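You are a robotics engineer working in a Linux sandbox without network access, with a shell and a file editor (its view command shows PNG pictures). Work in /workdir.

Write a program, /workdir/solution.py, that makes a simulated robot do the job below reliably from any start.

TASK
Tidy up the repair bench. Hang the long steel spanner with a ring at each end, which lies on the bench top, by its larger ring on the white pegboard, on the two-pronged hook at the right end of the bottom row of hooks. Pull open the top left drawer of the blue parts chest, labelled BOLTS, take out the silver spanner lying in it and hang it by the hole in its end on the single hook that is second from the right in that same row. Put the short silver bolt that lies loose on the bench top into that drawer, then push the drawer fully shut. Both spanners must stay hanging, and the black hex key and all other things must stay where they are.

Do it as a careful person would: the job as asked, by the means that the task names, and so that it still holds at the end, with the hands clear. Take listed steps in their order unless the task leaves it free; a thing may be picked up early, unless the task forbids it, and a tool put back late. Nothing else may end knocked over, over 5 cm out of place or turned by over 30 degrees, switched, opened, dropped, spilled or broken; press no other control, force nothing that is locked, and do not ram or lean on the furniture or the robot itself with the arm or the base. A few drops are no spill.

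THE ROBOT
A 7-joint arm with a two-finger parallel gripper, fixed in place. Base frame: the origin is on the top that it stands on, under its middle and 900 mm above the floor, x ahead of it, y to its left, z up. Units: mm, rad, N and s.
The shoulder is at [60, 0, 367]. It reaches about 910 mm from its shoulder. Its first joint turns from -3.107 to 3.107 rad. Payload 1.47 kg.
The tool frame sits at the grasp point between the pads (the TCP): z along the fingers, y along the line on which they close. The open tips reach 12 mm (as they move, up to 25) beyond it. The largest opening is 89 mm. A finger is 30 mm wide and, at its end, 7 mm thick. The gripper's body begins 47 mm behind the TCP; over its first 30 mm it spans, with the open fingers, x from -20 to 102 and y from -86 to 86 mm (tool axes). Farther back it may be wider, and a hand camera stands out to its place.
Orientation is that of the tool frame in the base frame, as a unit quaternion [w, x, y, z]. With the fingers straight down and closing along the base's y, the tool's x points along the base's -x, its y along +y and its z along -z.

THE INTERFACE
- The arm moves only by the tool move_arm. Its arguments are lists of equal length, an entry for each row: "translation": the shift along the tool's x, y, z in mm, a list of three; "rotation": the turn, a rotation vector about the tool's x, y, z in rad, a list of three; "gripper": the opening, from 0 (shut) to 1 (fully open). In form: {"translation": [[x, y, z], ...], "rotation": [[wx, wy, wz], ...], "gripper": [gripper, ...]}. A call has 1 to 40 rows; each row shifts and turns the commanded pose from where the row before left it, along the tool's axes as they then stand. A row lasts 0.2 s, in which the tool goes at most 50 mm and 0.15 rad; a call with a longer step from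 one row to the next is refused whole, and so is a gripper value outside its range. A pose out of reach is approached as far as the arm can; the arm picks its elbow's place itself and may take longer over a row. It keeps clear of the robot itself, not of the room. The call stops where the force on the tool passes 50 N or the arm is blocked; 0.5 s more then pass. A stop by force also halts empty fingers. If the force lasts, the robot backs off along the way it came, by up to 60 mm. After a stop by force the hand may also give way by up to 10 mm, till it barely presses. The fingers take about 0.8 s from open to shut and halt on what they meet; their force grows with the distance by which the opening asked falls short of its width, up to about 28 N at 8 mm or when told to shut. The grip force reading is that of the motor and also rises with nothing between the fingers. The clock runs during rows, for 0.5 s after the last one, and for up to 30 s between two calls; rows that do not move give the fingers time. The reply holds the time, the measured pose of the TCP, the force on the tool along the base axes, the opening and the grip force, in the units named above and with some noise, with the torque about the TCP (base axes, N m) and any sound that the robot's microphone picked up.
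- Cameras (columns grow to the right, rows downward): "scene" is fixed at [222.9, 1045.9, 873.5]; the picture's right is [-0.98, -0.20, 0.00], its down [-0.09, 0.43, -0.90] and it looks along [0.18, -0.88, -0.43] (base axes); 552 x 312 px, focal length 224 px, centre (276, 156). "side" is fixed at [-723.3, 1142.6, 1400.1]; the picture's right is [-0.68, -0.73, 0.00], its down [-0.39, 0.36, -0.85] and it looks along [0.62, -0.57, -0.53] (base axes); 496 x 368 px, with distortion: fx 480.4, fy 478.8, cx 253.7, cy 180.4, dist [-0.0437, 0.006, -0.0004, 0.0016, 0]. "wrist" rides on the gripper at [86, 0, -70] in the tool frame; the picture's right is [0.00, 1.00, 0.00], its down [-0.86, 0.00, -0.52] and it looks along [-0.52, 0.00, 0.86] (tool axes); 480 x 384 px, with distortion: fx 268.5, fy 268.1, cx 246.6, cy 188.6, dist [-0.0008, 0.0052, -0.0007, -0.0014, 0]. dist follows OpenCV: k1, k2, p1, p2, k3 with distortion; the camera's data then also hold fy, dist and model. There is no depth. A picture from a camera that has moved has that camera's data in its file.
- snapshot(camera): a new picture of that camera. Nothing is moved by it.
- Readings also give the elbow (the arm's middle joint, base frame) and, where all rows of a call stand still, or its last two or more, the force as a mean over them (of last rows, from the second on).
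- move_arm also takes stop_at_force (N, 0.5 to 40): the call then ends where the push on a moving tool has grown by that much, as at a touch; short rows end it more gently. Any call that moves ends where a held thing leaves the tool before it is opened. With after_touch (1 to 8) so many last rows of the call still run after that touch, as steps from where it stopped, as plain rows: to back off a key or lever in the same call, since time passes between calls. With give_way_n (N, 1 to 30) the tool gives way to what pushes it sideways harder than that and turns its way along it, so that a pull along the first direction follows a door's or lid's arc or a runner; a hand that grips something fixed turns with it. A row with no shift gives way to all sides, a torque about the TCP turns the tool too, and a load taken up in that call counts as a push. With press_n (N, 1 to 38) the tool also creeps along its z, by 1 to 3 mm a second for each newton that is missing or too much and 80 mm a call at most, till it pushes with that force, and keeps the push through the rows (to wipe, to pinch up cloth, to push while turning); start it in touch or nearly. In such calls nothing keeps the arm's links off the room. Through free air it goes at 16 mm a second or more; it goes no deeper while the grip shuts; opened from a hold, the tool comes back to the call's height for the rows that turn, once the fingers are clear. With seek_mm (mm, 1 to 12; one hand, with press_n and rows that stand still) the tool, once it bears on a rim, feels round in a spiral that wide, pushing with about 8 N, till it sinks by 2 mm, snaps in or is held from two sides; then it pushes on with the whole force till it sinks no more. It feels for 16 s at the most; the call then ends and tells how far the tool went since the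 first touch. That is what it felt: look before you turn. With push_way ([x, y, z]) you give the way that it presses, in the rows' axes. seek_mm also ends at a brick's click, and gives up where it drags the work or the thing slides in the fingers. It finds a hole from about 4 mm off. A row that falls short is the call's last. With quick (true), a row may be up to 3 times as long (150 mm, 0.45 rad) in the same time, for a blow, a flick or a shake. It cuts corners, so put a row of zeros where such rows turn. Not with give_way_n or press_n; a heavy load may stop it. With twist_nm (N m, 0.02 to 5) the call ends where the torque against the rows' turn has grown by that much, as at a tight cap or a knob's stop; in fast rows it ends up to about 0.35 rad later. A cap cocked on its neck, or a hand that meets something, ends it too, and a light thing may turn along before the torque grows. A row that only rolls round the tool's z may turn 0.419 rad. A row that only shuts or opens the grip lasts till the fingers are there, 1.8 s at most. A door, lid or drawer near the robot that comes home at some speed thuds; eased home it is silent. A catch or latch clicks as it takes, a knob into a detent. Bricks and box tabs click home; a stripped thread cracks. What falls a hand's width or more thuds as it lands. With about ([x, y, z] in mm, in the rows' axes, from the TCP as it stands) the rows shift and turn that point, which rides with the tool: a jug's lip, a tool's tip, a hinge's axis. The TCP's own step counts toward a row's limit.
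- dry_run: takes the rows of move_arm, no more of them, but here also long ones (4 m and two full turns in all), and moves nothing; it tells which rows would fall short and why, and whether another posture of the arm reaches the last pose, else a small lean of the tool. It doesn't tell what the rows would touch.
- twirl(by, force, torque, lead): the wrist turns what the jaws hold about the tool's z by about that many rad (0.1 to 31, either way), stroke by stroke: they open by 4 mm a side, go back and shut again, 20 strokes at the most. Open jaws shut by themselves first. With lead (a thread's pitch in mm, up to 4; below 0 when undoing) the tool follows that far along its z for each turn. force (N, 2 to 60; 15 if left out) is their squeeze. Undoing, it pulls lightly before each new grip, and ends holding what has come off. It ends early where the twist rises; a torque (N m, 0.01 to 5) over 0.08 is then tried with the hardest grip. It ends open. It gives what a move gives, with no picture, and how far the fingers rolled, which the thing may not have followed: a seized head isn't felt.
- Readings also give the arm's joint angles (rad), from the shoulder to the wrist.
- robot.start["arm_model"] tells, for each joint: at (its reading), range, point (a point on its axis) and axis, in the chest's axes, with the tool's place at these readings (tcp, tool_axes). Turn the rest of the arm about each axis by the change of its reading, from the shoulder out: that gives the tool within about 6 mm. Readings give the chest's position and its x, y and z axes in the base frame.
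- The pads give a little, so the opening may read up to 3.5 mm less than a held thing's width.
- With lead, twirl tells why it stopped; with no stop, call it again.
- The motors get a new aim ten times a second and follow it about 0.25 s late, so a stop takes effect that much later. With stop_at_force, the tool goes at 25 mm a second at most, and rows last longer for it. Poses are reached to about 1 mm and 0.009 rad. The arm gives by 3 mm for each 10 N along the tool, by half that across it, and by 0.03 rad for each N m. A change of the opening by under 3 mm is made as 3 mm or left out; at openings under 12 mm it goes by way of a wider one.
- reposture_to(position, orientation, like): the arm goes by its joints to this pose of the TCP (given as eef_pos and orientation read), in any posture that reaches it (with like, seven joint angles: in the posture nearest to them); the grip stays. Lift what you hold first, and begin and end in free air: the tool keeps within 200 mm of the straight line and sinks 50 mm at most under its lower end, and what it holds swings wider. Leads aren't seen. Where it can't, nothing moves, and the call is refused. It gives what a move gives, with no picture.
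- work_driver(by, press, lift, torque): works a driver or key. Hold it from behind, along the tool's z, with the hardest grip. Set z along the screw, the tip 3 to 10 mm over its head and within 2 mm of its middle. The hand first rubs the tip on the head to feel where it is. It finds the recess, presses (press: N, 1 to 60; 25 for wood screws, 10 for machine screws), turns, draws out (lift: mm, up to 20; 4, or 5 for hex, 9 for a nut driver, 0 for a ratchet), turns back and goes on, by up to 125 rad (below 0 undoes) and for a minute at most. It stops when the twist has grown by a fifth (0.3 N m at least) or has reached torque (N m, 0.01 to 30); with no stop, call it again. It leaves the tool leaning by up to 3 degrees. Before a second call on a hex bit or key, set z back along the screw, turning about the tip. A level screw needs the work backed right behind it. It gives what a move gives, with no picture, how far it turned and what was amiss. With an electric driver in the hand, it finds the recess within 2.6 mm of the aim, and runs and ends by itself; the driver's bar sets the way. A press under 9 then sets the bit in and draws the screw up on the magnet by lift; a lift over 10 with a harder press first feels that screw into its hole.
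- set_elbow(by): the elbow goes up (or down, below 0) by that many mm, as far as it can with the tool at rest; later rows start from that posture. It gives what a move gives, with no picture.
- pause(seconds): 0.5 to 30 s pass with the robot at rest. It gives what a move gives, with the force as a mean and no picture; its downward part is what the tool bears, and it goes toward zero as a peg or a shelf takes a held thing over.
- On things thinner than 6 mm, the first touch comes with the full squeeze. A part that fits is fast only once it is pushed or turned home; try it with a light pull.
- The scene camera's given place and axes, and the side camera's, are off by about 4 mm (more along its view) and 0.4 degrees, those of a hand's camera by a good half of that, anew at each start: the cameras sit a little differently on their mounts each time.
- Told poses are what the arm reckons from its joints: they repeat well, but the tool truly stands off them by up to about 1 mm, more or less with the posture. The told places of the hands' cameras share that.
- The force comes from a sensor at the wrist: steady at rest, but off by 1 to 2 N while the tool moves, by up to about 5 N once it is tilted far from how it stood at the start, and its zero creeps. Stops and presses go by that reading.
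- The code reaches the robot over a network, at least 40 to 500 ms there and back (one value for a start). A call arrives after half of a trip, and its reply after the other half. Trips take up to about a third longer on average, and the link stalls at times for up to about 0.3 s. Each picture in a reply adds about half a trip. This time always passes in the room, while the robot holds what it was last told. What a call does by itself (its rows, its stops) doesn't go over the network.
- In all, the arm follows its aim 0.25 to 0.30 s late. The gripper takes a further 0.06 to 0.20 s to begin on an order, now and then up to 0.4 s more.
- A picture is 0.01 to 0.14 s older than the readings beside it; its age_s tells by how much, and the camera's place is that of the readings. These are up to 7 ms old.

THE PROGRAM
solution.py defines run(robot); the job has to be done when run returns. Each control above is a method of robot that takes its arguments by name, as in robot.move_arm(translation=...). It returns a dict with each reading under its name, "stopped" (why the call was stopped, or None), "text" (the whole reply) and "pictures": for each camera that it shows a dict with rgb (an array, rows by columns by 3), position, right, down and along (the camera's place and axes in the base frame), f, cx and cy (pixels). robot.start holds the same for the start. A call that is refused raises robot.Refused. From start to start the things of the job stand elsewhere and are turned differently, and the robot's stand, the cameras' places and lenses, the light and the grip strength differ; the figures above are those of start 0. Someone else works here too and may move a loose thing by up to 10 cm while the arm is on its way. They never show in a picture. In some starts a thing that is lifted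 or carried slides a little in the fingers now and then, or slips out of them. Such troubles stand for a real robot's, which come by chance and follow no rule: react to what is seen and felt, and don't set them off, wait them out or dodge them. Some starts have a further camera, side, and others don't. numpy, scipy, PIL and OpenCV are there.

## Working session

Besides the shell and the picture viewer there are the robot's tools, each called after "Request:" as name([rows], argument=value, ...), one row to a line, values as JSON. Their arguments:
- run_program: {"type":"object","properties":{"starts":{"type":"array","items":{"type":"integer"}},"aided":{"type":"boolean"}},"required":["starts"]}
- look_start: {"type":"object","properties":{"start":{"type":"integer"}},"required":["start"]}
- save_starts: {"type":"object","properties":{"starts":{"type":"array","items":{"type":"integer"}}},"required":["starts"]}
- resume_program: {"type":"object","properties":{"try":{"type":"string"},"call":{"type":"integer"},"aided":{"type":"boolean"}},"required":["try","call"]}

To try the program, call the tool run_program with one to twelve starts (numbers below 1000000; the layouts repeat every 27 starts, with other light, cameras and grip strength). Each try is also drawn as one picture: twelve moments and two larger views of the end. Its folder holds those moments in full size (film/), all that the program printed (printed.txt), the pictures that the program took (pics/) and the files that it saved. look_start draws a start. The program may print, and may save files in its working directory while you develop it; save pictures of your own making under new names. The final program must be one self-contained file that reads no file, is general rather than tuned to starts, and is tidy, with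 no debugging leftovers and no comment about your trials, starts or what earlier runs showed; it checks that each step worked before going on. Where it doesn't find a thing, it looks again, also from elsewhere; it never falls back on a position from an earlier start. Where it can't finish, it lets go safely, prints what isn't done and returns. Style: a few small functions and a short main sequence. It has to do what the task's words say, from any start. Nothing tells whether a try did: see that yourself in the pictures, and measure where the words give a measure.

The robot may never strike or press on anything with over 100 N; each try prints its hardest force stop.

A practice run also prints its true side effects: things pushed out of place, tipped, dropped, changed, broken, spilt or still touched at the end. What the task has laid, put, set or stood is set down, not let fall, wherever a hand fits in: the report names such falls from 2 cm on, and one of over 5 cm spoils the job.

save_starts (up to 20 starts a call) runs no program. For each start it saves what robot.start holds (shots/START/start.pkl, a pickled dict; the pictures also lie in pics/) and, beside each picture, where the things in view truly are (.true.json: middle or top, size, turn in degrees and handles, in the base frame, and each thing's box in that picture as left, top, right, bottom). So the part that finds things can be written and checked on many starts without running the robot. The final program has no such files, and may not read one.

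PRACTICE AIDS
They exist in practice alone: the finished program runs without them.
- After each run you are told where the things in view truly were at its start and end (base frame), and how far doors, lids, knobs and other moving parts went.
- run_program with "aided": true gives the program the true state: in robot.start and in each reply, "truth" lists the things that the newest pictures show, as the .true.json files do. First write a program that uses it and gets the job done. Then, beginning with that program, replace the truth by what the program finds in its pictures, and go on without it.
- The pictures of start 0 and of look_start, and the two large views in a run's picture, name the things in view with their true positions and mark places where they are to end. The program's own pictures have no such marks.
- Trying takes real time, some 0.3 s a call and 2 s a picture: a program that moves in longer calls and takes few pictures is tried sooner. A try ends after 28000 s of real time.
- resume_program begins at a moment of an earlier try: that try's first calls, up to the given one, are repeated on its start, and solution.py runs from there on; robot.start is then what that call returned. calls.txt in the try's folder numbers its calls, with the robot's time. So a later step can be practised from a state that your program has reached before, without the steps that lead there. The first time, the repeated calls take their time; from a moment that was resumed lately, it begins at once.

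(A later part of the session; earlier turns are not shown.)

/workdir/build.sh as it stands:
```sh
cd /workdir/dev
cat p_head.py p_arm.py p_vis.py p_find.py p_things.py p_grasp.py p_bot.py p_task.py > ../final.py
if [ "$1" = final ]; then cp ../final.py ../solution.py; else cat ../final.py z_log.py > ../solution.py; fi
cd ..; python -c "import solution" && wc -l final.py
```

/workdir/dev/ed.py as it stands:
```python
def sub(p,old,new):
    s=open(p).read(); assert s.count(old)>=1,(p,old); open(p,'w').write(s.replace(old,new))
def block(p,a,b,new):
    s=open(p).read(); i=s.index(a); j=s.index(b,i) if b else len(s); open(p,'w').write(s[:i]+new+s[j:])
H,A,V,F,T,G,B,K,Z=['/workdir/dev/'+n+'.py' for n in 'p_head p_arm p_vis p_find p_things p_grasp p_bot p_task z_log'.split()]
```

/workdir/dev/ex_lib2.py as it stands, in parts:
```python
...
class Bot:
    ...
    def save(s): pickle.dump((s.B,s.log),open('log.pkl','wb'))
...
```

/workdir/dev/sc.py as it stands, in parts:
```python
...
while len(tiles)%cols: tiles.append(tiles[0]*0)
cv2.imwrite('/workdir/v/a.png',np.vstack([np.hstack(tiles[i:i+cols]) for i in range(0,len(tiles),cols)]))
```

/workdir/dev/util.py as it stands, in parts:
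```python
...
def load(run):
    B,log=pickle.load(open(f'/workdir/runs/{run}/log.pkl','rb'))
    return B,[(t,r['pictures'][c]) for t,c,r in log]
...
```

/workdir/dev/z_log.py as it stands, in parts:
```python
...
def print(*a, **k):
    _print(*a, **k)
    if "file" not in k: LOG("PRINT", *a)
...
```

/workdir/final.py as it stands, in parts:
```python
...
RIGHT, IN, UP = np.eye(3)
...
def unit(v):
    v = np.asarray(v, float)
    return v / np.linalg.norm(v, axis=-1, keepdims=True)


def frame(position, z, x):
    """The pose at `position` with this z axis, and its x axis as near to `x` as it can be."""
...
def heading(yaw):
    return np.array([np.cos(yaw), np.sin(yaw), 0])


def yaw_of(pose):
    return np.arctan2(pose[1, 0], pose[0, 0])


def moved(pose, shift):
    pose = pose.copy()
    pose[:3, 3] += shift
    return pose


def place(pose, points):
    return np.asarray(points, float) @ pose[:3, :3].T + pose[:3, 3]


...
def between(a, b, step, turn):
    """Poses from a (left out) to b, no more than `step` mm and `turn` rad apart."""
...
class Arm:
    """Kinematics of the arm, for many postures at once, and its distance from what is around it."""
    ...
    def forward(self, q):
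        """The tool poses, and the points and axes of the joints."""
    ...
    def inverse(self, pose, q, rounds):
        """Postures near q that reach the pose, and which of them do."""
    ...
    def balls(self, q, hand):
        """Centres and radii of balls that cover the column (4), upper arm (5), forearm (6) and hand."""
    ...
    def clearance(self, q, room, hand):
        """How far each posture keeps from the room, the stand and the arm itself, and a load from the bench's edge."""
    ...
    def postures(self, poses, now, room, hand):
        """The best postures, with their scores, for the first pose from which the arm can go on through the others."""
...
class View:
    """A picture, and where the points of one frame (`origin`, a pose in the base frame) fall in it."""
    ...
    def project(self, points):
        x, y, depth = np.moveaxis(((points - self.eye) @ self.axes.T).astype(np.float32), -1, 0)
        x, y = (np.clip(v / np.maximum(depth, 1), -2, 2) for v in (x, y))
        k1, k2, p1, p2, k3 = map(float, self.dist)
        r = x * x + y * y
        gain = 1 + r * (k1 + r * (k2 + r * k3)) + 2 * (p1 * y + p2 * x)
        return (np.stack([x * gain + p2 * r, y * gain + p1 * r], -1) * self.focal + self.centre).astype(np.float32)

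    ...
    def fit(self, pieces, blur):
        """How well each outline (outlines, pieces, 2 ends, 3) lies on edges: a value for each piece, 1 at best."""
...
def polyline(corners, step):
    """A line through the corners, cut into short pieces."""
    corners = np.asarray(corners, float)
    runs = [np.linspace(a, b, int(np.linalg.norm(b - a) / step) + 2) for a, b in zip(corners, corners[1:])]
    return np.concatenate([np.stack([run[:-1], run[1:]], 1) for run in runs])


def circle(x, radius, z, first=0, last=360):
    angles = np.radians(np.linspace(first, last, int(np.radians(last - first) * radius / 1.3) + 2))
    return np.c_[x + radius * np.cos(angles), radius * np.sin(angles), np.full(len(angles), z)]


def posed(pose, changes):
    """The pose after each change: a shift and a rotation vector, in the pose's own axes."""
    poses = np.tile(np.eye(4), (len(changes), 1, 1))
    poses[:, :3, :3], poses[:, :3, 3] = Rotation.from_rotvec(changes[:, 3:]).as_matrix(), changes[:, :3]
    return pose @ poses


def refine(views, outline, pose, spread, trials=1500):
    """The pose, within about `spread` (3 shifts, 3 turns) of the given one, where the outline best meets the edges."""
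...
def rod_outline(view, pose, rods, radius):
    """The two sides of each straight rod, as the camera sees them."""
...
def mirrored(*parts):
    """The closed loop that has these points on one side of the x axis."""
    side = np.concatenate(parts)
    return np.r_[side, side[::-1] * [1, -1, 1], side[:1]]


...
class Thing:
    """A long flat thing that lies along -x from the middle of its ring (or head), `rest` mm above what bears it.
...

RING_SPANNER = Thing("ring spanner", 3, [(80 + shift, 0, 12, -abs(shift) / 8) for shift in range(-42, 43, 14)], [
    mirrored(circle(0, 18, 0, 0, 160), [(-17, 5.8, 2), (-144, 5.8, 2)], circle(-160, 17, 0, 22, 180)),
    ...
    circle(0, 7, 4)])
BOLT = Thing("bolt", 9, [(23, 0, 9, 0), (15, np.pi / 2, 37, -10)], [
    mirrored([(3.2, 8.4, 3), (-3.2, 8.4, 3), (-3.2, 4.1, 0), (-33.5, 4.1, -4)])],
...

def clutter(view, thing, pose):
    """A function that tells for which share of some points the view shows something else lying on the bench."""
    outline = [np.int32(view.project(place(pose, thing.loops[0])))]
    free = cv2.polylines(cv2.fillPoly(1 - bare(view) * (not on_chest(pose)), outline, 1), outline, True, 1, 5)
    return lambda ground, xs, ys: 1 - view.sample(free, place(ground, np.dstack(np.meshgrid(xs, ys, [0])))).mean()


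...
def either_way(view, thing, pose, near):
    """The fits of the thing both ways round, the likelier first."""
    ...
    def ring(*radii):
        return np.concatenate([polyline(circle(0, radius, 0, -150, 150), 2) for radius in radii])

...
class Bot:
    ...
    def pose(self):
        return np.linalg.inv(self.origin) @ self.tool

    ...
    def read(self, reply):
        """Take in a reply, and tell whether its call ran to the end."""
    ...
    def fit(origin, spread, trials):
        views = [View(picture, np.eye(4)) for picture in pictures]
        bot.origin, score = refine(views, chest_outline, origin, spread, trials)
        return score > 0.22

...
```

```bash
cd /workdir; sh build.sh >/dev/null; cat > dev/drift.py <<'E'
import sys,pickle,glob,numpy as np
sys.path.insert(0,'/workdir'); import final as F
from scipy.spatial.transform import Rotation as R
np.set_printoptions(precision=2,suppress=True,linewidth=200)
rows=[]
for d in sorted(glob.glob('/workdir/runs/02[0179]_*/log.pkl')):
    S=pickle.load(open(d,'rb')); arm=F.Arm(S['start']); arm.low,arm.high=np.array(S['start']['arm_model']['range']).T
    C=S['calls']
    for a,b in zip(C,C[1:]):
        if b[1]!='move_arm' or b[4].get('stopped') or len(b[3]['translation'])<4: continue
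        q=np.array(a[4]['joint angles'])[None]; q0=q[0]; T=arm.forward(q)[0][0]
        for t,w in zip(b[3]['translation'],b[3]['rotation']):
            D=np.eye(4); D[:3,3]=t; D[:3,:3]=R.from_rotvec(w).as_matrix(); T=T@D; q=arm.inverse(T,q,3)[0]
        q1=np.array(b[4]['joint angles']); e=arm.forward(np.array([q[0],q1]))[1][:,3]
        rows.append((np.linalg.norm(e[0]-e[1]),d.split('/')[-2],b[0],b[2],q0,q[0],q1))
dev=np.array([r[0] for r in rows]); print(len(dev),np.percentile(dev,[50,90,97,99,100]))
for r in sorted(rows,key=lambda r:-r[0])[:22]: print('%.0f'%r[0],*r[1:4],r[4],r[5],r[6])
print(np.array(S['start']['arm_model']['range']).T)
E
python dev/drift.py
```

```text
1771 [  1.79   3.95   5.86   8.71 212.5 ]
212 029_start122 144 move<go [ 2.17 -0.61 -2.25  2.72 -1.83  0.61 -0.68] [ 3.02  0.42 -2.64  3.02 -0.    0.42 -1.91] [ 1.21 -0.66 -1.07  2.93 -1.15  0.84 -1.14]
38 020_start49 197 move<go [-2.24 -0.46  0.73  2.94  0.23  0.71 -1.  ] [-2.85  0.2   0.94  2.91 -1.08  0.41 -0.1 ] [-2.31  0.11  0.45  2.94 -0.89  0.31 -0.23]
23 029_start122 10 move<go [ 0.56 -1.74 -1.42  2.84 -1.48  1.78 -0.52] [ 0.5  -1.71 -1.85  2.84 -1.88  1.63 -0.57] [ 0.52 -1.64 -1.84  2.84 -1.85  1.56 -0.55]
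23 027_start201 306 move<go [ 1.37 -1.74 -1.42  2.86 -1.47  1.77 -0.24] [ 1.33 -1.71 -1.85  2.84 -1.87  1.62 -0.36] [ 1.35 -1.64 -1.83  2.84 -1.84  1.56 -0.33]
20 021_start109 23 move<follow [ 1.54 -1.37 -0.75  2.51 -0.43  1.72 -1.18] [ 0.61 -1.72 -1.72  2.73 -1.16  1.52 -1.36] [ 0.63 -1.66 -1.72  2.73 -1.13  1.46 -1.39]
16 021_start115 158 move<go [ 1.57  0.61 -1.25  1.54 -1.78  0.98  1.62] [ 2.18  0.29 -1.7   1.8  -1.98  1.09  1.55] [ 2.15  0.34 -1.7   1.8  -1.95  1.05  1.57]
15 027_start202 30 move<go [ 1.51  0.61 -0.65  2.52  1.27  0.37 -2.72] [ 1.99  0.76 -0.68  2.2   0.99  0.54 -1.82] [ 1.92  0.72 -0.61  2.2   0.92  0.5  -1.77]
13 020_start55 46 move<go [ 1.83 -0.65 -2.36  2.7  -1.96  0.83  2.84] [ 1.53 -0.29 -1.24  2.85 -1.    0.84  2.75] [ 1.48 -0.25 -1.18  2.86 -0.97  0.81  2.74]
13 029_start119 277 move<follow [ 1.44 -0.09 -1.11  2.68  0.46  1.69 -2.18] [ 1.65 -0.64 -0.73  2.61  0.23  1.74 -2.46] [ 1.59 -0.6  -0.69  2.6   0.25  1.75 -2.5 ]
12 021_start108 155 move<follow [ 1.28 -0.16 -0.55  1.92 -0.04  1.34  1.98] [ 1.16 -0.59 -0.41  2.2  -0.4   1.6   2.16] [ 1.08 -0.58 -0.36  2.21 -0.37  1.58  2.12]
10 020_start53 171 move<go [ 0.29 -0.63 -1.2   2.85 -0.9   0.78  0.25] [ 1.21 -0.38 -2.24  2.79 -1.24  0.32  0.5 ] [ 1.16 -0.41 -2.19  2.79 -1.27  0.34  0.51]
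10 027_start109 142 move<follow [ 1.06 -1.41  0.25  2.73  2.19  0.33 -1.79] [ 0.96 -1.31 -0.    2.77  0.99  0.67 -1.43] [ 0.93 -1.31  0.01  2.76  1.02  0.7  -1.45]
10 027_start201 145 move<go [ 0.49 -0.36 -1.62  2.92 -1.55  0.76  2.66] [ 0.42 -0.43 -1.15  2.95 -1.19  0.89  2.69] [ 0.45 -0.46 -1.18  2.94 -1.2   0.92  2.7 ]
10 020_start57 128 move<go [ 0.68  0.49 -1.13  1.58 -1.95  1.03  1.68] [ 1.16  0.05 -1.4   1.85 -2.26  1.33  1.57] [ 1.19  0.09 -1.46  1.85 -2.24  1.3   1.59]
9 020_start57 126 move<go [ 0.76  0.1  -0.86  1.87 -1.09  1.01  1.45] [ 0.63  0.46 -1.06  1.58 -1.98  1.06  1.66] [ 0.68  0.49 -1.13  1.58 -1.95  1.03  1.68]
9 020_start53 177 move<go [ 1.33 -0.58 -2.4   2.7  -1.58  0.38  0.77] [ 0.2  -0.55 -1.09  2.88 -0.8   0.71  0.16] [ 0.23 -0.57 -1.12  2.87 -0.83  0.73  0.18]
9 020_start58 127 move<go [ 0.7  -0.65 -2.28  2.77 -0.91  0.59 -2.15] [ 0.08 -0.55 -1.48  2.68 -0.48  1.01 -2.42] [ 0.1  -0.58 -1.5   2.68 -0.51  1.03 -2.39]
9 020_start50 127 move<go [ 1.94  0.13 -1.14  1.79 -0.79  1.4   1.78] [ 1.8  -0.41 -0.82  2.16 -2.22  1.99  1.72] [ 1.74 -0.38 -0.78  2.16 -2.2   1.97  1.74]
9 029_start119 10 move<go [-0.3  -0.65 -1.35  2.77 -0.95  0.81 -0.83] [ 0.33 -0.56 -2.12  2.7  -1.32  0.49 -0.57] [ 0.31 -0.59 -2.09  2.69 -1.34  0.52 -0.56]
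8 027_start207 91 move<go [ 1.61  1.55 -2.54  2.22  0.9   2.23  2.23] [ 1.69  1.78 -2.38  2.46  1.08  2.18  2.25] [ 1.71  1.76 -2.37  2.46  1.08  2.16  2.26]
8 020_start49 203 move<go [-2.27  0.34  0.32  2.83 -1.35  0.31  0.14] [-2.1  -0.44  0.57  2.96  0.12  0.7  -0.93] [-2.05 -0.42  0.51  2.96  0.07  0.7  -0.91]
8 020_start49 88 move<go [ 0.1  -0.1  -1.62  2.75 -0.97  0.65  2.48] [ 0.26 -0.46 -2.31  2.61 -1.65  0.68  2.56] [ 0.23 -0.48 -2.28  2.61 -1.66  0.7   2.56]
[[-3.05 -2.02 -3.05 -0.05 -3.05 -1.66 -3.05]
 [ 3.05  2.06  3.05  3.16  3.05  3.11  3.05]]
```

```bash
cd /workdir; cat > solution.py <<'E'
def run(robot):
    r = robot.pause(seconds=1)
    print(r["joint angles"], r["eef_pos"], r["orientation"], r["elbow"])
E
```

```text
(no output)
```

Request:
resume_program(try="028_start124", call=454)

```text
start 124: the program ran to its end; ended at 1116 s after 1 calls; force stops 0; side effects: loose bolt tipped; loose bolt was dropped, not set down; picture: runs/035_start124/film.png
truly, at the start (base frame, mm): 19 mm ring spanner middle [450.0, -29.0, 3.0], turned 180.0 degrees; bottom right pegboard hook top [382.0, -371.0, 723.0], turned -180.0 degrees; bolts drawer middle [315.0, -310.0, 297.0], slid to 0.0 (shut 0.0, open 120.0); spanner middle [314.0, -285.0, 284.0], turned -180.0 degrees; bottom third pegboard hook top [636.0, -378.0, 723.0], turned -180.0 degrees; axle bolt middle [631.0, 47.0, 9.0], turned -91.0 degrees; bolts drawer top [315.0, -290.0, 278.0], turned -180.0 degrees
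truly, at the end (base frame, mm): 19 mm ring spanner middle [371.0, -369.0, 633.0], turned -2.0 degrees; bottom right pegboard hook top [382.0, -371.0, 723.0], turned -180.0 degrees; bolts drawer middle [315.0, -190.0, 297.0], slid to 120.0 (shut 0.0, open 120.0); spanner middle [635.0, -360.0, 642.0], turned 127.0 degrees; bottom third pegboard hook top [636.0, -378.0, 723.0], turned -180.0 degrees; axle bolt middle [535.0, -168.0, 6.0], turned -67.0 degrees; bolts drawer top [315.0, -170.0, 278.0], turned -180.0 degrees; caps drawer middle [315.0, -310.0, 207.0], slid to 0.0 (shut 0.0, open 120.0); nuts drawer middle [120.0, -310.0, 297.0], slid to 0.0 (shut 0.0, open 120.0); links drawer middle [120.0, -310.0, 207.0], slid to 0.0 (shut 0.0, open 120.0); cross screwdriver middle [270.0, 70.0, 15.0], turned -170.0 degrees
truly, parts that move: bolts drawer slides from 0 (shut) to 120 (open) mm: 0 at the start, 0 to 120 on the way, 120 at the end; caps drawer slides from 0 (shut) to 120 (open) mm: 0 at the start, 0 to 0 on the way, 0 at the end; spokes drawer slides from 0 (shut) to 120 (open) mm: 0 at the start, 0 to 0 on the way, 0 at the end; spacers drawer slides from 0 (shut) to 120 (open) mm: 0 at the start, 0 to 0 on the way, 0 at the end; nuts drawer slides from 0 (shut) to 120 (open) mm: 0 at the start, 0 to 0 on the way, 0 at the end; links drawer slides from 0 (shut) to 120 (open) mm: 0 at the start, 0 to 0 on the way, 0 at the end
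[0.442, -0.799, -0.023, 2.393, -0.398, 1.634, 1.662] [306.3, 3.5, 443.9] [0.132, 0.798, -0.571, 0.142] [-96.0, -75.0, 609.0]
```

```bash
cd /workdir; sh build.sh
```

```text
1380 final.py
```

```bash
cd /workdir; python - <<'E'
import sys,pickle,numpy as np
sys.path.insert(0,'/workdir'); import final as F
np.set_printoptions(precision=2,suppress=True,linewidth=200)
S=pickle.load(open('runs/029_start124/log.pkl','rb')); arm=F.Arm(S['start']); org=S['calls'][-1][5]
room=(np.linalg.inv(org),F.ROOM+[F.OPEN_DRAWER])
q4=np.array([0.442,-0.799,-0.023,2.393,-0.398,1.634,1.662]); q5=np.array([0.374,-1.208,0.026,2.826,-0.298,1.665,1.906]); q7=np.array([0.251,-1.154,0.094,2.817,-0.246,1.587,1.808])
print(arm.clearance(np.array([q4,q5,q7]),room,F.HAND_BALLS))
T=arm.forward(np.array([q4,q5]))[0]; q=q4[None]
for p in F.between(T[0],T[1],20,.1): q=arm.inverse(p,q,5)[0]
print(q,q5)
for k,way in enumerate(F.COMPASS):
    tool=F.frame(np.array((220,-170,0)),0.36*way-F.UP,way); tool=F.moved(tool,-tool[:3,:3]@((86,0,-70)+420*F.unit((-0.38,0,0.92))))
    ps=arm.postures([org@tool],q4,room,F.HAND_BALLS); print(k,(org@tool)[:3,3],[(round(s),p,arm.clearance(p[None],room,F.HAND_BALLS).round()) for s,p in ps[:2]])
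c,r=arm.balls(np.array([q5,q7]),F.HAND_BALLS); print((F.place(room[0],c)[...,0]+r)[:,4:11])
E
```

```text
[79.21 -2.53 -4.25]
[[ 0.38 -1.21  0.02  2.83 -0.3   1.67  1.91]] [ 0.37 -1.21  0.03  2.83 -0.3   1.67  1.91]
0 [237.48 -60.34 324.95] []
1 [226.46 -33.56 324.95] []
2 [199.73 -22.42 324.95] [(10, array([ 0.61, -1.29, -0.11,  2.87, -0.4 ,  1.75,  2.13]), array([17.])), (10, array([ 0.61, -1.3 , -0.11,  2.87, -0.4 ,  1.75,  2.13]), array([17.]))]
3 [172.95 -33.44 324.95] []
4 [161.81 -60.17 324.95] []
5 [172.83 -86.94 324.95] []
6 [199.56 -98.08 324.95] []
7 [226.34 -87.06 324.95] []
[[487.83 543.74 592.93 659.53 631.45 560.74 548.77]
 [480.2  542.28 596.15 661.25 640.35 564.06 545.21]]
```

```bash
cd /workdir; cat > dev/boltset.py <<'E'
"""collect views of the resting bolt with its true pose (chest frame)"""
import sys,pickle,glob,numpy as np
sys.path.insert(0,'/workdir'); import final as F
out=[]
for d in sorted(glob.glob('/workdir/runs/*/log.pkl')):
    try: S=pickle.load(open(d,'rb'))
    except Exception as e: continue
    k=0
    for v in S.get('views',[]):
        if len(v)!=6: break
        n,who,org,tool,lens,r=v
        t=[t for t in r.get('truth',[]) if t['name']=='axle bolt']
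        if not t or not any(w in who for w in ('straddle','search','stow')) or 'find_bench' in who: continue
        t=t[0]; p=dict(r['pictures']['wrist']); p['position']=p['position']+tool[:3,:3]@lens; p['rgb']=np.uint8(p['rgb'])
        view=F.View(p,org); c=F.place(np.linalg.inv(org),t['centre']); uv=view.project(c)
        if not (25<uv[0]<455 and 25<uv[1]<360) or (30<c[2]<275) or c[2]>300: continue
        dist=np.linalg.norm(view.eye-c)
        if dist>520: continue
        out.append(dict(run=d.split('/')[-2],n=n,who=who,pic=p,org=org,c=c,yaw=np.radians(t['yaw'])-F.yaw_of(org),tilt=t['tilt'],dist=dist))
pickle.dump(out,open('/workdir/dev/boltset.pkl','wb'))
import collections; print(len(out),collections.Counter((o['who'].split('<')[0],o['dist']//100,o['c'][2]>200) for o in out))
E
python dev/boltset.py; ls -la dev/boltset.pkl
```

```text
Traceback (most recent call last):
  File "/workdir/dev/boltset.py", line 9, in <module>
    for v in S.get('views',[]):
             ^^^^^
AttributeError: 'tuple' object has no attribute 'get'
ls: cannot access 'dev/boltset.pkl': No such file or directory
```

```bash
cd /workdir; sed -i 's/    k=0/    if not isinstance(S,dict): continue/' dev/boltset.py; python dev/boltset.py; ls -la dev/boltset.pkl
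```

```text
851 Counter({('search', np.float64(4.0), np.False_): 397, ('straddle', np.float64(2.0), np.False_): 138, ('search', np.float64(5.0), np.False_): 66, ('search', np.float64(3.0), np.False_): 60, ('straddle', np.float64(1.0), np.False_): 43, ('search', np.float64(2.0), np.True_): 41, ('see_again', np.float64(1.0), np.False_): 33, ('straddle', np.float64(3.0), np.False_): 31, ('see_again', np.float64(2.0), np.False_): 11, ('straddle', np.float64(4.0), np.False_): 9, ('stow_bolt', np.float64(2.0), np.True_): 8, ('see_again', np.float64(4.0), np.False_): 6, ('straddle', np.float64(5.0), np.False_): 5, ('see_again', np.float64(5.0), np.False_): 3})
-rw-r--r-- 1 agent agent 471139519 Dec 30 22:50 dev/boltset.pkl
```

```bash
cd /workdir; cat > dev/boltfit.py <<'E'
import sys,pickle,collections,numpy as np,cv2
sys.path.insert(0,'/workdir'); import final as F
from final import *
from scipy.optimize import minimize
np.set_printoptions(precision=2,suppress=True,linewidth=200)
D=pickle.load(open('/workdir/dev/boltset.pkl','rb')); cnt=collections.Counter(); keep=[]
for o in D:
    key=(o['run'],o['who'].split('<')[0],o['c'][2]>200); cnt[key]+=1
    if cnt[key]<=(1 if 'search' in key[1] else 2) or (o['run']=='029_start119' and key[1]=='straddle' and cnt[key]<7): keep.append(o)
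pickle.dump(keep,open('/workdir/dev/boltset.pkl','wb')); print(len(keep))
near=[o for o in keep if o['dist']<215 and o['tilt']==0][-36:]
def outline(par,view,pose):
    R,h,r,L,pitch,z0,roll=par
    axis=moved(np.eye(4),z0*UP); axis[:3,:3]=Rotation.from_euler('YX',(-pitch,roll)).as_matrix()
    eye=place(np.linalg.inv(pose@axis),view.eye); a=np.radians(np.arange(0,361,60)); ring=np.c_[0*a,np.sin(a),np.cos(a)]
    b=np.radians(np.arange(0,361,30)); tip=np.c_[0*b-L,r*np.sin(b),r*np.cos(b)]
    P=np.concatenate([polyline(R*ring+s*h*RIGHT,2) for s in (1,-1)]+[polyline([R*c+h*RIGHT,R*c-h*RIGHT],2) for c in ring[:6]]+[polyline(tip,3),rod_outline(view,pose@axis,[(-h*RIGHT,-L*RIGHT,2)],r)])
    rays=P.mean(1)[:,None]+unit(eye)*np.arange(1,45)[:,None]; x=rays[...,0]
    n=unit(ring[:3]+ring[1:4])
    hid=((abs(x)<h-.1)&(np.abs(rays@n.T).max(-1)<R*.866-.1))|((x<0)&(x>-L+.1)&(np.hypot(rays[...,1],rays[...,2])<r-.2))
    return place(axis,P[~hid.any(1)])
par=np.array([9.8,3.2,4.3,34,0.11,0,0.]); V=[View(o['pic'],o['org']) for o in near]
def truth(o): return frame(o['c']*(1,1,0)+9*UP+16.5*heading(o['yaw']+np.pi),UP,heading(o['yaw']+np.pi))
P=[truth(o) for o in near]
for it in range(3):
    fits=[refine([v],lambda v,p:outline(par,v,p),p,(5,5,0,0,0,.1) if it==0 else (2,2,0,0,0,.05),600) for v,p in zip(V,P)]; P=[f[0] for f in fits]
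    print(np.mean([f[1] for f in fits]))
    def cost(x): 
        q=par+x[:7]*(1,1,1,1,.03,1,.1)
        return -np.mean([v.fit(place(p@moved(np.eye(4),x[7]*RIGHT),outline(q,v,p))[None],0).mean() for v,p in zip(V,P)])
    r=minimize(cost,np.zeros(8),method='Powell',options=dict(xtol=.05,ftol=.002,maxfev=250),bounds=[(-2,2)]*8); par=par+r.x[:7]*(1,1,1,1,.03,1,.1); print(par,r.fun,r.x[7])
E_=np.array([np.r_[(np.linalg.inv(truth(o))@p)[:2,3],np.degrees(yaw_of(np.linalg.inv(truth(o))@p))] for o,p in zip(near,P)]); print(np.median(E_,0),E_.std(0))
tiles=[]
for v,p,f in list(zip(V,P,fits))[-18:]:
    uv=v.project(place(p,outline(par,v,p))); c=np.int32(uv.reshape(-1,2).mean(0)); h=45; s=2.6
    pad=cv2.copyMakeBorder(np.uint8(v.rgb[:,:,::-1]),h,h,h,h,0); im=cv2.resize(pad[c[1]:c[1]+2*h,c[0]:c[0]+2*h],None,fx=s,fy=s,interpolation=cv2.INTER_CUBIC)
    for q in uv.mean(1): cv2.circle(im,tuple(np.int32((q-c+h+.5)*s)),0,(0,255,0),-1)
    cv2.putText(im,'%.2f'%f[1],(2,12),0,.4,(0,255,255)); tiles.append(im)
cv2.imwrite('/workdir/v/a.png',np.vstack([np.hstack(tiles[i:i+6]) for i in range(0,18,6)]))
E
time python dev/boltfit.py
```

```text
260
0.6080671
[ 9.93  3.14  4.21 33.59  0.1  -0.13  0.  ] -0.6092433 -0.021416186096283655
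0.61428297
[ 9.93  3.11  4.21 33.52  0.09 -0.13  0.  ] -0.615037 -0.02055613572302394
0.61717206
[ 9.94  3.08  4.2  33.53  0.09 -0.14  0.  ] -0.616351 0.009573805446788104
[-0.06  0.29  0.17] [1.16 0.69 2.37]
real	0m29.958s
user	0m28.889s
sys	0m0.679s
```

View /workdir/v/a.png

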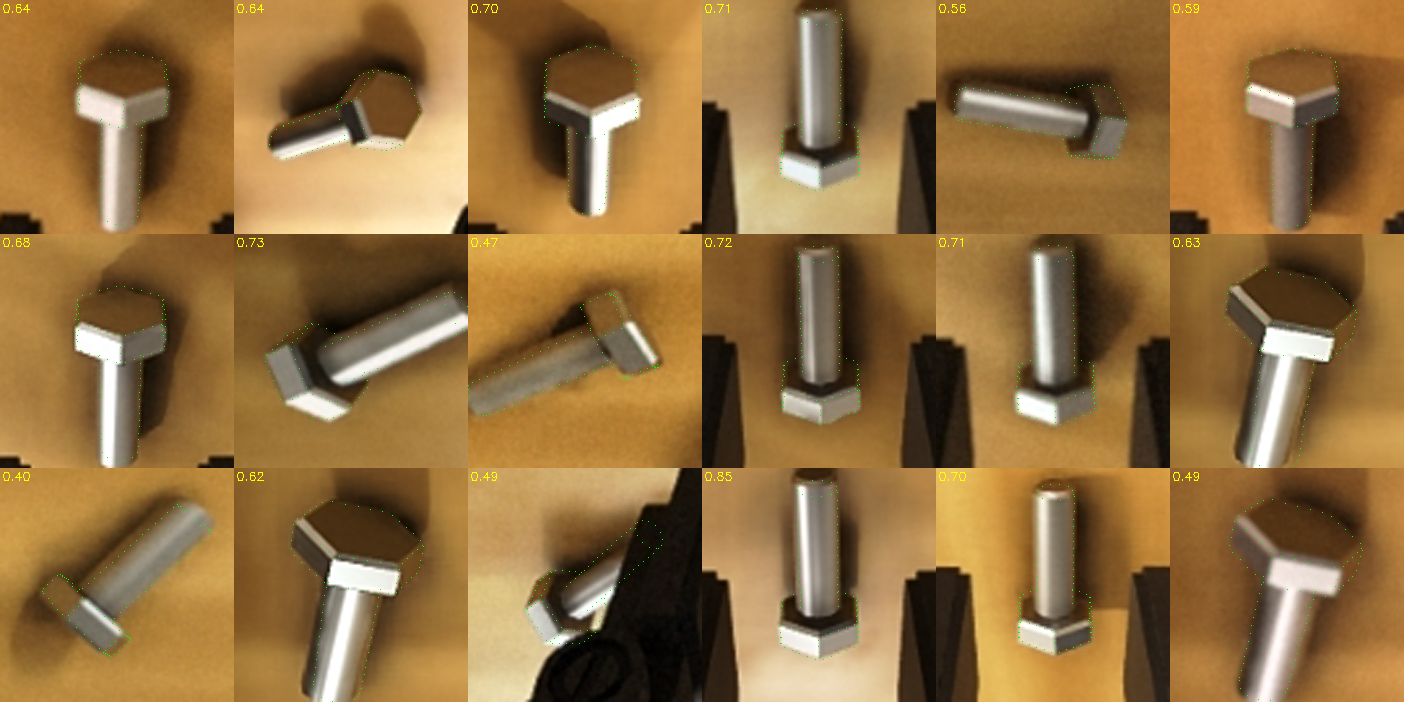

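```bash
cd /workdir; sed -n 283,320p runs/029_start119/dbg.txt | grep -v truth | cut -c1-170
```

```text
157 448s follow<travel R [ -90.8 -254.5  306.7] F [-0.4  0.6 -0.3] op 88.8 0.1 [-2.0, -0.5, 0.2, 2.5, 0.1, 1.4, 0.4] 
158 450s follow<travel R [-138.2 -124.8  385.4] F [-0.8  0.5  0.1] op 88.8 0.1 [-1.6, -1.2, 0.5, 2.7, 0.2, 1.5, 1.0] 
   CAND bolt | [ -98.5 -282.8    9. ] yaw -26.7 1.34 | [-401.   122.2    9. ] yaw -173.3 1.02 | [-563.    87.8    9. ] yaw 173.3 0.94
   FIT#63 <genexpr><search score 0.81 at [ -99.3 -280.9    9. ] yaw -20.6 d [-1.6  1.3  0. ] [0.  0.  6.1]
   FIT#64 <genexpr><search score 0.53 at [-135.1 -268.     9. ] yaw 160.0 d [9.1 3.3 0. ] [0.  0.  6.6]
   FIT#65 <genexpr><search score 0.72 at [-566.1   89.7    9. ] yaw 172.3 d [ 3.3 -1.5  0. ] [ 0.  0. -1.]
   FIT#66 <genexpr><search score 0.66 at [-528.8   85.2    9. ] yaw -5.7 d [4.  1.4 0. ] [0. 0. 1.]
PRINT Trouble: the arm found no way
160 455s move<follow 6 [-138.  -125.7  384.3] F [-0.3  0.4 -0.2] op 88.8 0.1  
   CAND bolt | [ -98.5 -282.8    9. ] yaw -26.7 1.34 | [-399.   124.2    9. ] yaw -173.3 1.04 | [-563.    87.8    9. ] yaw 173.3 0.98
   FIT#67 <genexpr><search score 0.84 at [ -99.5 -280.6    9. ] yaw -20.8 d [-1.9  1.5  0. ] [0.  0.  5.9]
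   FIT#68 <genexpr><search score 0.53 at [-133.4 -268.2    9. ] yaw 159.1 d [7.4 2.6 0. ] [0.  0.  5.8]
   FIT#69 <genexpr><search score 0.75 at [-565.8   89.3    9. ] yaw 174.2 d [ 2.9 -1.2  0. ] [0.  0.  0.9]
   FIT#70 <genexpr><search score 0.64 at [-529.7   83.9    9. ] yaw -9.5 d [3.3 0.  0. ] [ 0.   0.  -2.9]
PRINT Trouble: the arm found no way
162 460s move<follow 6 [-137.1 -125.   384.4] F [-0.5  1.  -0.1] op 88.8 0.1  
   CAND bolt | [-100.5 -282.8    9. ] yaw -26.7 1.36 | [-399.   122.2    9. ] yaw -173.3 1.08 | [-563.    87.8    9. ] yaw 173.3 1.00
   FIT#71 <genexpr><search score 0.85 at [ -99.6 -280.8    9. ] yaw -19.1 d [-0.1  2.2  0. ] [0.  0.  7.6]
   FIT#72 <genexpr><search score 0.54 at [-136.2 -267.4    9. ] yaw 159.4 d [8.5 2.3 0. ] [0. 0. 6.]
   FIT#73 <genexpr><search score 0.75 at [-566.1   88.1    9. ] yaw 175.7 d [3. 0. 0.] [0.  0.  2.4]
   FIT#74 <genexpr><search score 0.68 at [-529.1   83.9    9. ] yaw -9.0 d [3.9 0.2 0. ] [ 0.   0.  -2.3]
PRINT Trouble: the arm found no way
164 464s move<follow 6 [-138.  -125.6  384.1] F [-0.2  0.7 -0.2] op 88.8 0.0  
   CAND bolt | [-100.5 -282.8    9. ] yaw -26.7 1.37 | [-401.   122.2    9. ] yaw -173.3 1.05 | [-563.    87.8    9. ] yaw 173.3 0.98
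   FIT#75 <genexpr><search score 0.84 at [ -99.7 -280.9    9. ] yaw -20.7 d [-0.2  2.   0. ] [0.  0.  5.9]
   FIT#76 <genexpr><search score 0.56 at [-136.3 -267.5    9. ] yaw 159.4 d [8.6 2.4 0. ] [0.  0.  6.1]
   FIT#77 <genexpr><search score 0.75 at [-565.6   88.9    9. ] yaw 173.9 d [ 2.7 -0.8  0. ] [0.  0.  0.6]
   FIT#78 <genexpr><search score 0.61 at [-531.4   85.7    9. ] yaw -4.4 d [1.3 1.7 0. ] [0.  0.  2.3]
PRINT Trouble: the arm found no way
PRINT Trouble: the bolt could not be taken
```

```bash
cd /workdir; mkdir -p dev/bak029; cp dev/p_*.py final.py dev/bak029/; cp final.py dev/old029.py; python - <<'E'
exec(open('/workdir/dev/ed.py').read())
sub(T,'''RING_SPANNER = Thing("ring''','''class Bolt(Thing):
    """A bolt with a six-sided head, whose shank points the given way."""

    def __init__(self, way, *how):
        super().__init__("bolt", *how)
        self.axes = frame((0, 0, 0), way, RIGHT + UP)

    def outline(self, view, pose):
        """The edges of the head and of the shank that neither of them hides."""
        head = [HEXAGON, HEXAGON - 6.2 * UP] + [(corner, corner - 6.2 * UP) for corner in HEXAGON[1:]]
        pieces = np.concatenate([polyline(line, 2) for line in head + [circle(0, 4.2, 33.5)[::3]]]
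                                + [rod_outline(view, pose @ self.axes, [(3.1 * UP, 33.5 * UP, 1.5)], 4.2)])
        rays = pieces.mean(1)[:, None] + np.outer(range(1, 45), unit(place(np.linalg.inv(pose @ self.axes), view.eye)))
        across, height = rays[..., :2], rays[..., 2]
        in_head = (np.abs(height) < 3) & ((across @ unit(np.diff(HEXAGON, axis=0))[:, 1::-1].T).max(-1) < 8.5)
        in_shank = (height > 0) & (height < 33.4) & (np.linalg.norm(across, axis=-1) < 4)
        return place(self.axes, pieces[~(in_head | in_shank).any(1)])


HEXAGON = np.array([9.9 * heading(yaw) + 3.1 * UP for yaw in np.radians(range(0, 361, 60))])
RING_SPANNER = Thing("ring''')
block(T,'BOLT = Thing("bolt"','\n\ndef clutter','''BOLT = Bolt((-1, 0, -0.1), 9, [(24, 0, 9, 0), (27, 0, 9, -3), (30, 0, 9, -8), (15, np.pi / 2, 37, -10)],
            [mirrored([(3.2, 8.4, 3), (-3.2, 8.4, 3), (-3.2, 4.1, 0), (-33.5, 4.1, -4)])],
            [mirrored(circle(x, 6.5, z, 70, 110)) for x, z in ((0, 3), (-30, -3))])
STANDING_BOLT = Bolt(UP, 3.1, [(0, turn, 18, 0) for turn in np.radians((30, 90, 150))], [HEXAGON])
''')
E
sed -n '/^class Bolt/,/^def clutter/p' dev/p_things.py; sh build.sh
cat > dev/t_bolt.py <<'E'
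import sys,pickle,numpy as np,cv2
sys.path[:0]=['/workdir','/workdir/dev']; import final as N, old029 as O
np.set_printoptions(precision=2,suppress=True,linewidth=200)
D=[o for o in pickle.load(open('/workdir/dev/boltset.pkl','rb')) if o['tilt']==0]; rng=np.random.default_rng(0); rows=[]
for k,o in enumerate(D):
    z=278 if o['c'][2]>200 else 0; h=N.heading(o['yaw']+np.pi); T=N.frame(o['c']*(1,1,0)+(z+9)*N.UP+16.5*h,N.UP,h)
    S=N.posed(T,np.r_[rng.uniform(-3,3,2),0,0,0,rng.uniform(-.12,.12)][None])[0]; row=[k,o['dist'],z]
    for M in (O,N):
        v=M.View(o['pic'],o['org']); f=M.either_way(v,M.BOLT,S,6); good=[x for x in f if x[0][:3,0]@h>0][0]; bad=[x for x in f if x is not good][0]
        e=np.linalg.inv(T)@good[0]; row+=[good[1],bad[1],f[0] is good,e[0,3],e[1,3],np.degrees(N.yaw_of(e))]
    rows.append(row)
R=np.array(rows,float); np.save('/workdir/dev/t_bolt.npy',R)
for name,m in (('near',(R[:,1]<170)&(R[:,2]==0)),('mid',(R[:,1]>=170)&(R[:,1]<330)&(R[:,2]==0)),('far',(R[:,1]>=330)&(R[:,2]==0)),('drawer',R[:,2]>0)):
    for t,c in (('old',3),('new',9)):
        X=R[m][:,c:c+6]; print(name,t,m.sum(),'score',np.percentile(X[:,0],[0,5,20,50]),'margin',np.percentile(X[:,0]-X[:,1],[0,5,50]),'flips',(X[:,2]==0).sum(),'err',np.percentile(abs(X[:,3:]),[50,95],axis=0).T.ravel())
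E
time python dev/t_bolt.py
```

```text
class Bolt(Thing):
    """A bolt with a six-sided head, whose shank points the given way."""

    def __init__(self, way, *how):
        super().__init__("bolt", *how)
        self.axes = frame((0, 0, 0), way, RIGHT + UP)

    def outline(self, view, pose):
        """The edges of the head and of the shank that neither of them hides."""
        head = [HEXAGON, HEXAGON - 6.2 * UP] + [(corner, corner - 6.2 * UP) for corner in HEXAGON[1:]]
        pieces = np.concatenate([polyline(line, 2) for line in head + [circle(0, 4.2, 33.5)[::3]]]
                                + [rod_outline(view, pose @ self.axes, [(3.1 * UP, 33.5 * UP, 1.5)], 4.2)])
        rays = pieces.mean(1)[:, None] + np.outer(range(1, 45), unit(place(np.linalg.inv(pose @ self.axes), view.eye)))
        across, height = rays[..., :2], rays[..., 2]
        in_head = (np.abs(height) < 3) & ((across @ unit(np.diff(HEXAGON, axis=0))[:, 1::-1].T).max(-1) < 8.5)
        in_shank = (height > 0) & (height < 33.4) & (np.linalg.norm(across, axis=-1) < 4)
        return place(self.axes, pieces[~(in_head | in_shank).any(1)])


HEXAGON = np.array([9.9 * heading(yaw) + 3.1 * UP for yaw in np.radians(range(0, 361, 60))])
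RING_SPANNER = Thing("ring spanner", 3, [(80 + shift, 0, 12, -abs(shift) / 8) for shift in range(-42, 43, 14)], [
    mirrored(circle(0, 18, 0, 0, 160), [(-17, 5.8, 2), (-144, 5.8, 2)], circle(-160, 17, 0, 22, 180)),
    circle(0, 12, 0), circle(-160, 11, 0)], rims=[mirrored(circle(0, radius, 0, 40, 140)) for radius in (18, 12)])
SILVER_SPANNER = Thing("silver spanner", 5, [(76 + shift, 0, 13, -abs(shift) / 8) for shift in range(-36, 37, 6)], [
    mirrored(circle(0, 10.6, 4, 0, 135), [(-10, 7.3, 2), (-20, 6.3, 2), (-40, 5.8, 2), (-70, 6.2, 2), (-100, 6.8, 2),
                                          (-120, 7.5, 2), (-133, 9, 2)], circle(-149, 14.8, 2, 42, 140)),
    circle(0, 7, 4)])
BOLT = Bolt((-1, 0, -0.1), 9, [(24, 0, 9, 0), (27, 0, 9, -3), (30, 0, 9, -8), (15, np.pi / 2, 37, -10)],
            [mirrored([(3.2, 8.4, 3), (-3.2, 8.4, 3), (-3.2, 4.1, 0), (-33.5, 4.1, -4)])],
            [mirrored(circle(x, 6.5, z, 70, 110)) for x, z in ((0, 3), (-30, -3))])
STANDING_BOLT = Bolt(UP, 3.1, [(0, turn, 18, 0) for turn in np.radians((30, 90, 150))], [HEXAGON])


def clutter(view, thing, pose):
1401 final.py
near old 26 score [0.44 0.49 0.55 0.63] margin [0.   0.06 0.13] flips 4 err [2.65 6.57 0.38 1.77 0.76 3.66]
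near new 26 score [0.5  0.56 0.59 0.63] margin [0.17 0.2  0.33] flips 0 err [0.72 2.5  0.48 1.32 0.87 4.27]
mid old 100 score [0.29 0.4  0.52 0.65] margin [-0.13 -0.02  0.12] flips 6 err [1.67 6.93 0.79 5.41 1.17 8.22]
mid new 100 score [0.25 0.39 0.49 0.59] margin [-0.12  0.02  0.22] flips 12 err [1.09 3.83 0.6  5.39 0.93 8.43]
far old 86 score [0.06 0.13 0.56 0.68] margin [-0.03  0.01  0.16] flips 4 err [1.22 4.58 1.28 3.89 1.29 9.19]
far new 86 score [0.05 0.08 0.43 0.54] margin [-0.09  0.01  0.15] flips 8 err [1.06 5.8  0.98 6.93 1.73 8.1 ]
drawer old 45 score [0.44 0.46 0.57 0.62] margin [0.05 0.08 0.18] flips 4 err [0.75 2.22 0.54 1.62 0.51 1.31]
drawer new 45 score [0.35 0.38 0.43 0.52] margin [0.07 0.09 0.21] flips 8 err [0.78 2.35 0.54 1.54 0.97 4.29]
real	2m20.186s
user	2m13.365s
sys	0m5.282s
```

```bash
cd /workdir; cat > dev/t_bolt2.py <<'E'
import sys,pickle,numpy as np,cv2
sys.path[:0]=['/workdir','/workdir/dev']; import final as N
np.set_printoptions(precision=2,suppress=True,linewidth=200)
D=[o for o in pickle.load(open('/workdir/dev/boltset.pkl','rb')) if o['tilt']==0]; R=np.load('/workdir/dev/t_bolt.npy')
bad=[r for r in R if r[9]<0.42 or r[9]-r[10]<0.04 or abs(r[12:14]).max()>4]; print(len(bad)); tiles=[]
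for r in bad[:48]:
    o=D[int(r[0])]; z=r[2]; h=N.heading(o['yaw']+np.pi); T=N.frame(o['c']*(1,1,0)+(z+9)*N.UP+16.5*h,N.UP,h); v=N.View(o['pic'],o['org'])
    p=T@N.frame((r[12],r[13],0),N.UP,N.heading(np.radians(r[14]))); uv=v.project(N.place(p,N.BOLT.outline(v,p))); c=np.int32(uv.reshape(-1,2).mean(0)); w=int(9000/r[1]); s=170/(2*w)
    pad=cv2.copyMakeBorder(np.uint8(v.rgb[:,:,::-1]),w,w,w,w,0); im=cv2.resize(pad[c[1]:c[1]+2*w,c[0]:c[0]+2*w],(170,170),interpolation=cv2.INTER_CUBIC)
    for q in uv.mean(1): cv2.circle(im,tuple(np.int32((q-c+w+.5)*s)),0,(0,255,0),-1)
    cv2.putText(im,'%s %d %.2f %.2f'%(o['run'][:3]+o['run'][9:],r[1],r[9],r[10]),(2,12),0,.4,(0,255,255)); cv2.putText(im,'%.0f %.0f o%.2f'%(r[12],r[13],r[3]),(2,165),0,.4,(0,255,255)); tiles.append(im)
while len(tiles)%8: tiles.append(tiles[0]*0)
cv2.imwrite('/workdir/v/a.png',np.vstack([np.hstack(tiles[i:i+8]) for i in range(0,len(tiles),8)]))
E
python dev/t_bolt2.py
```

```text
48
```

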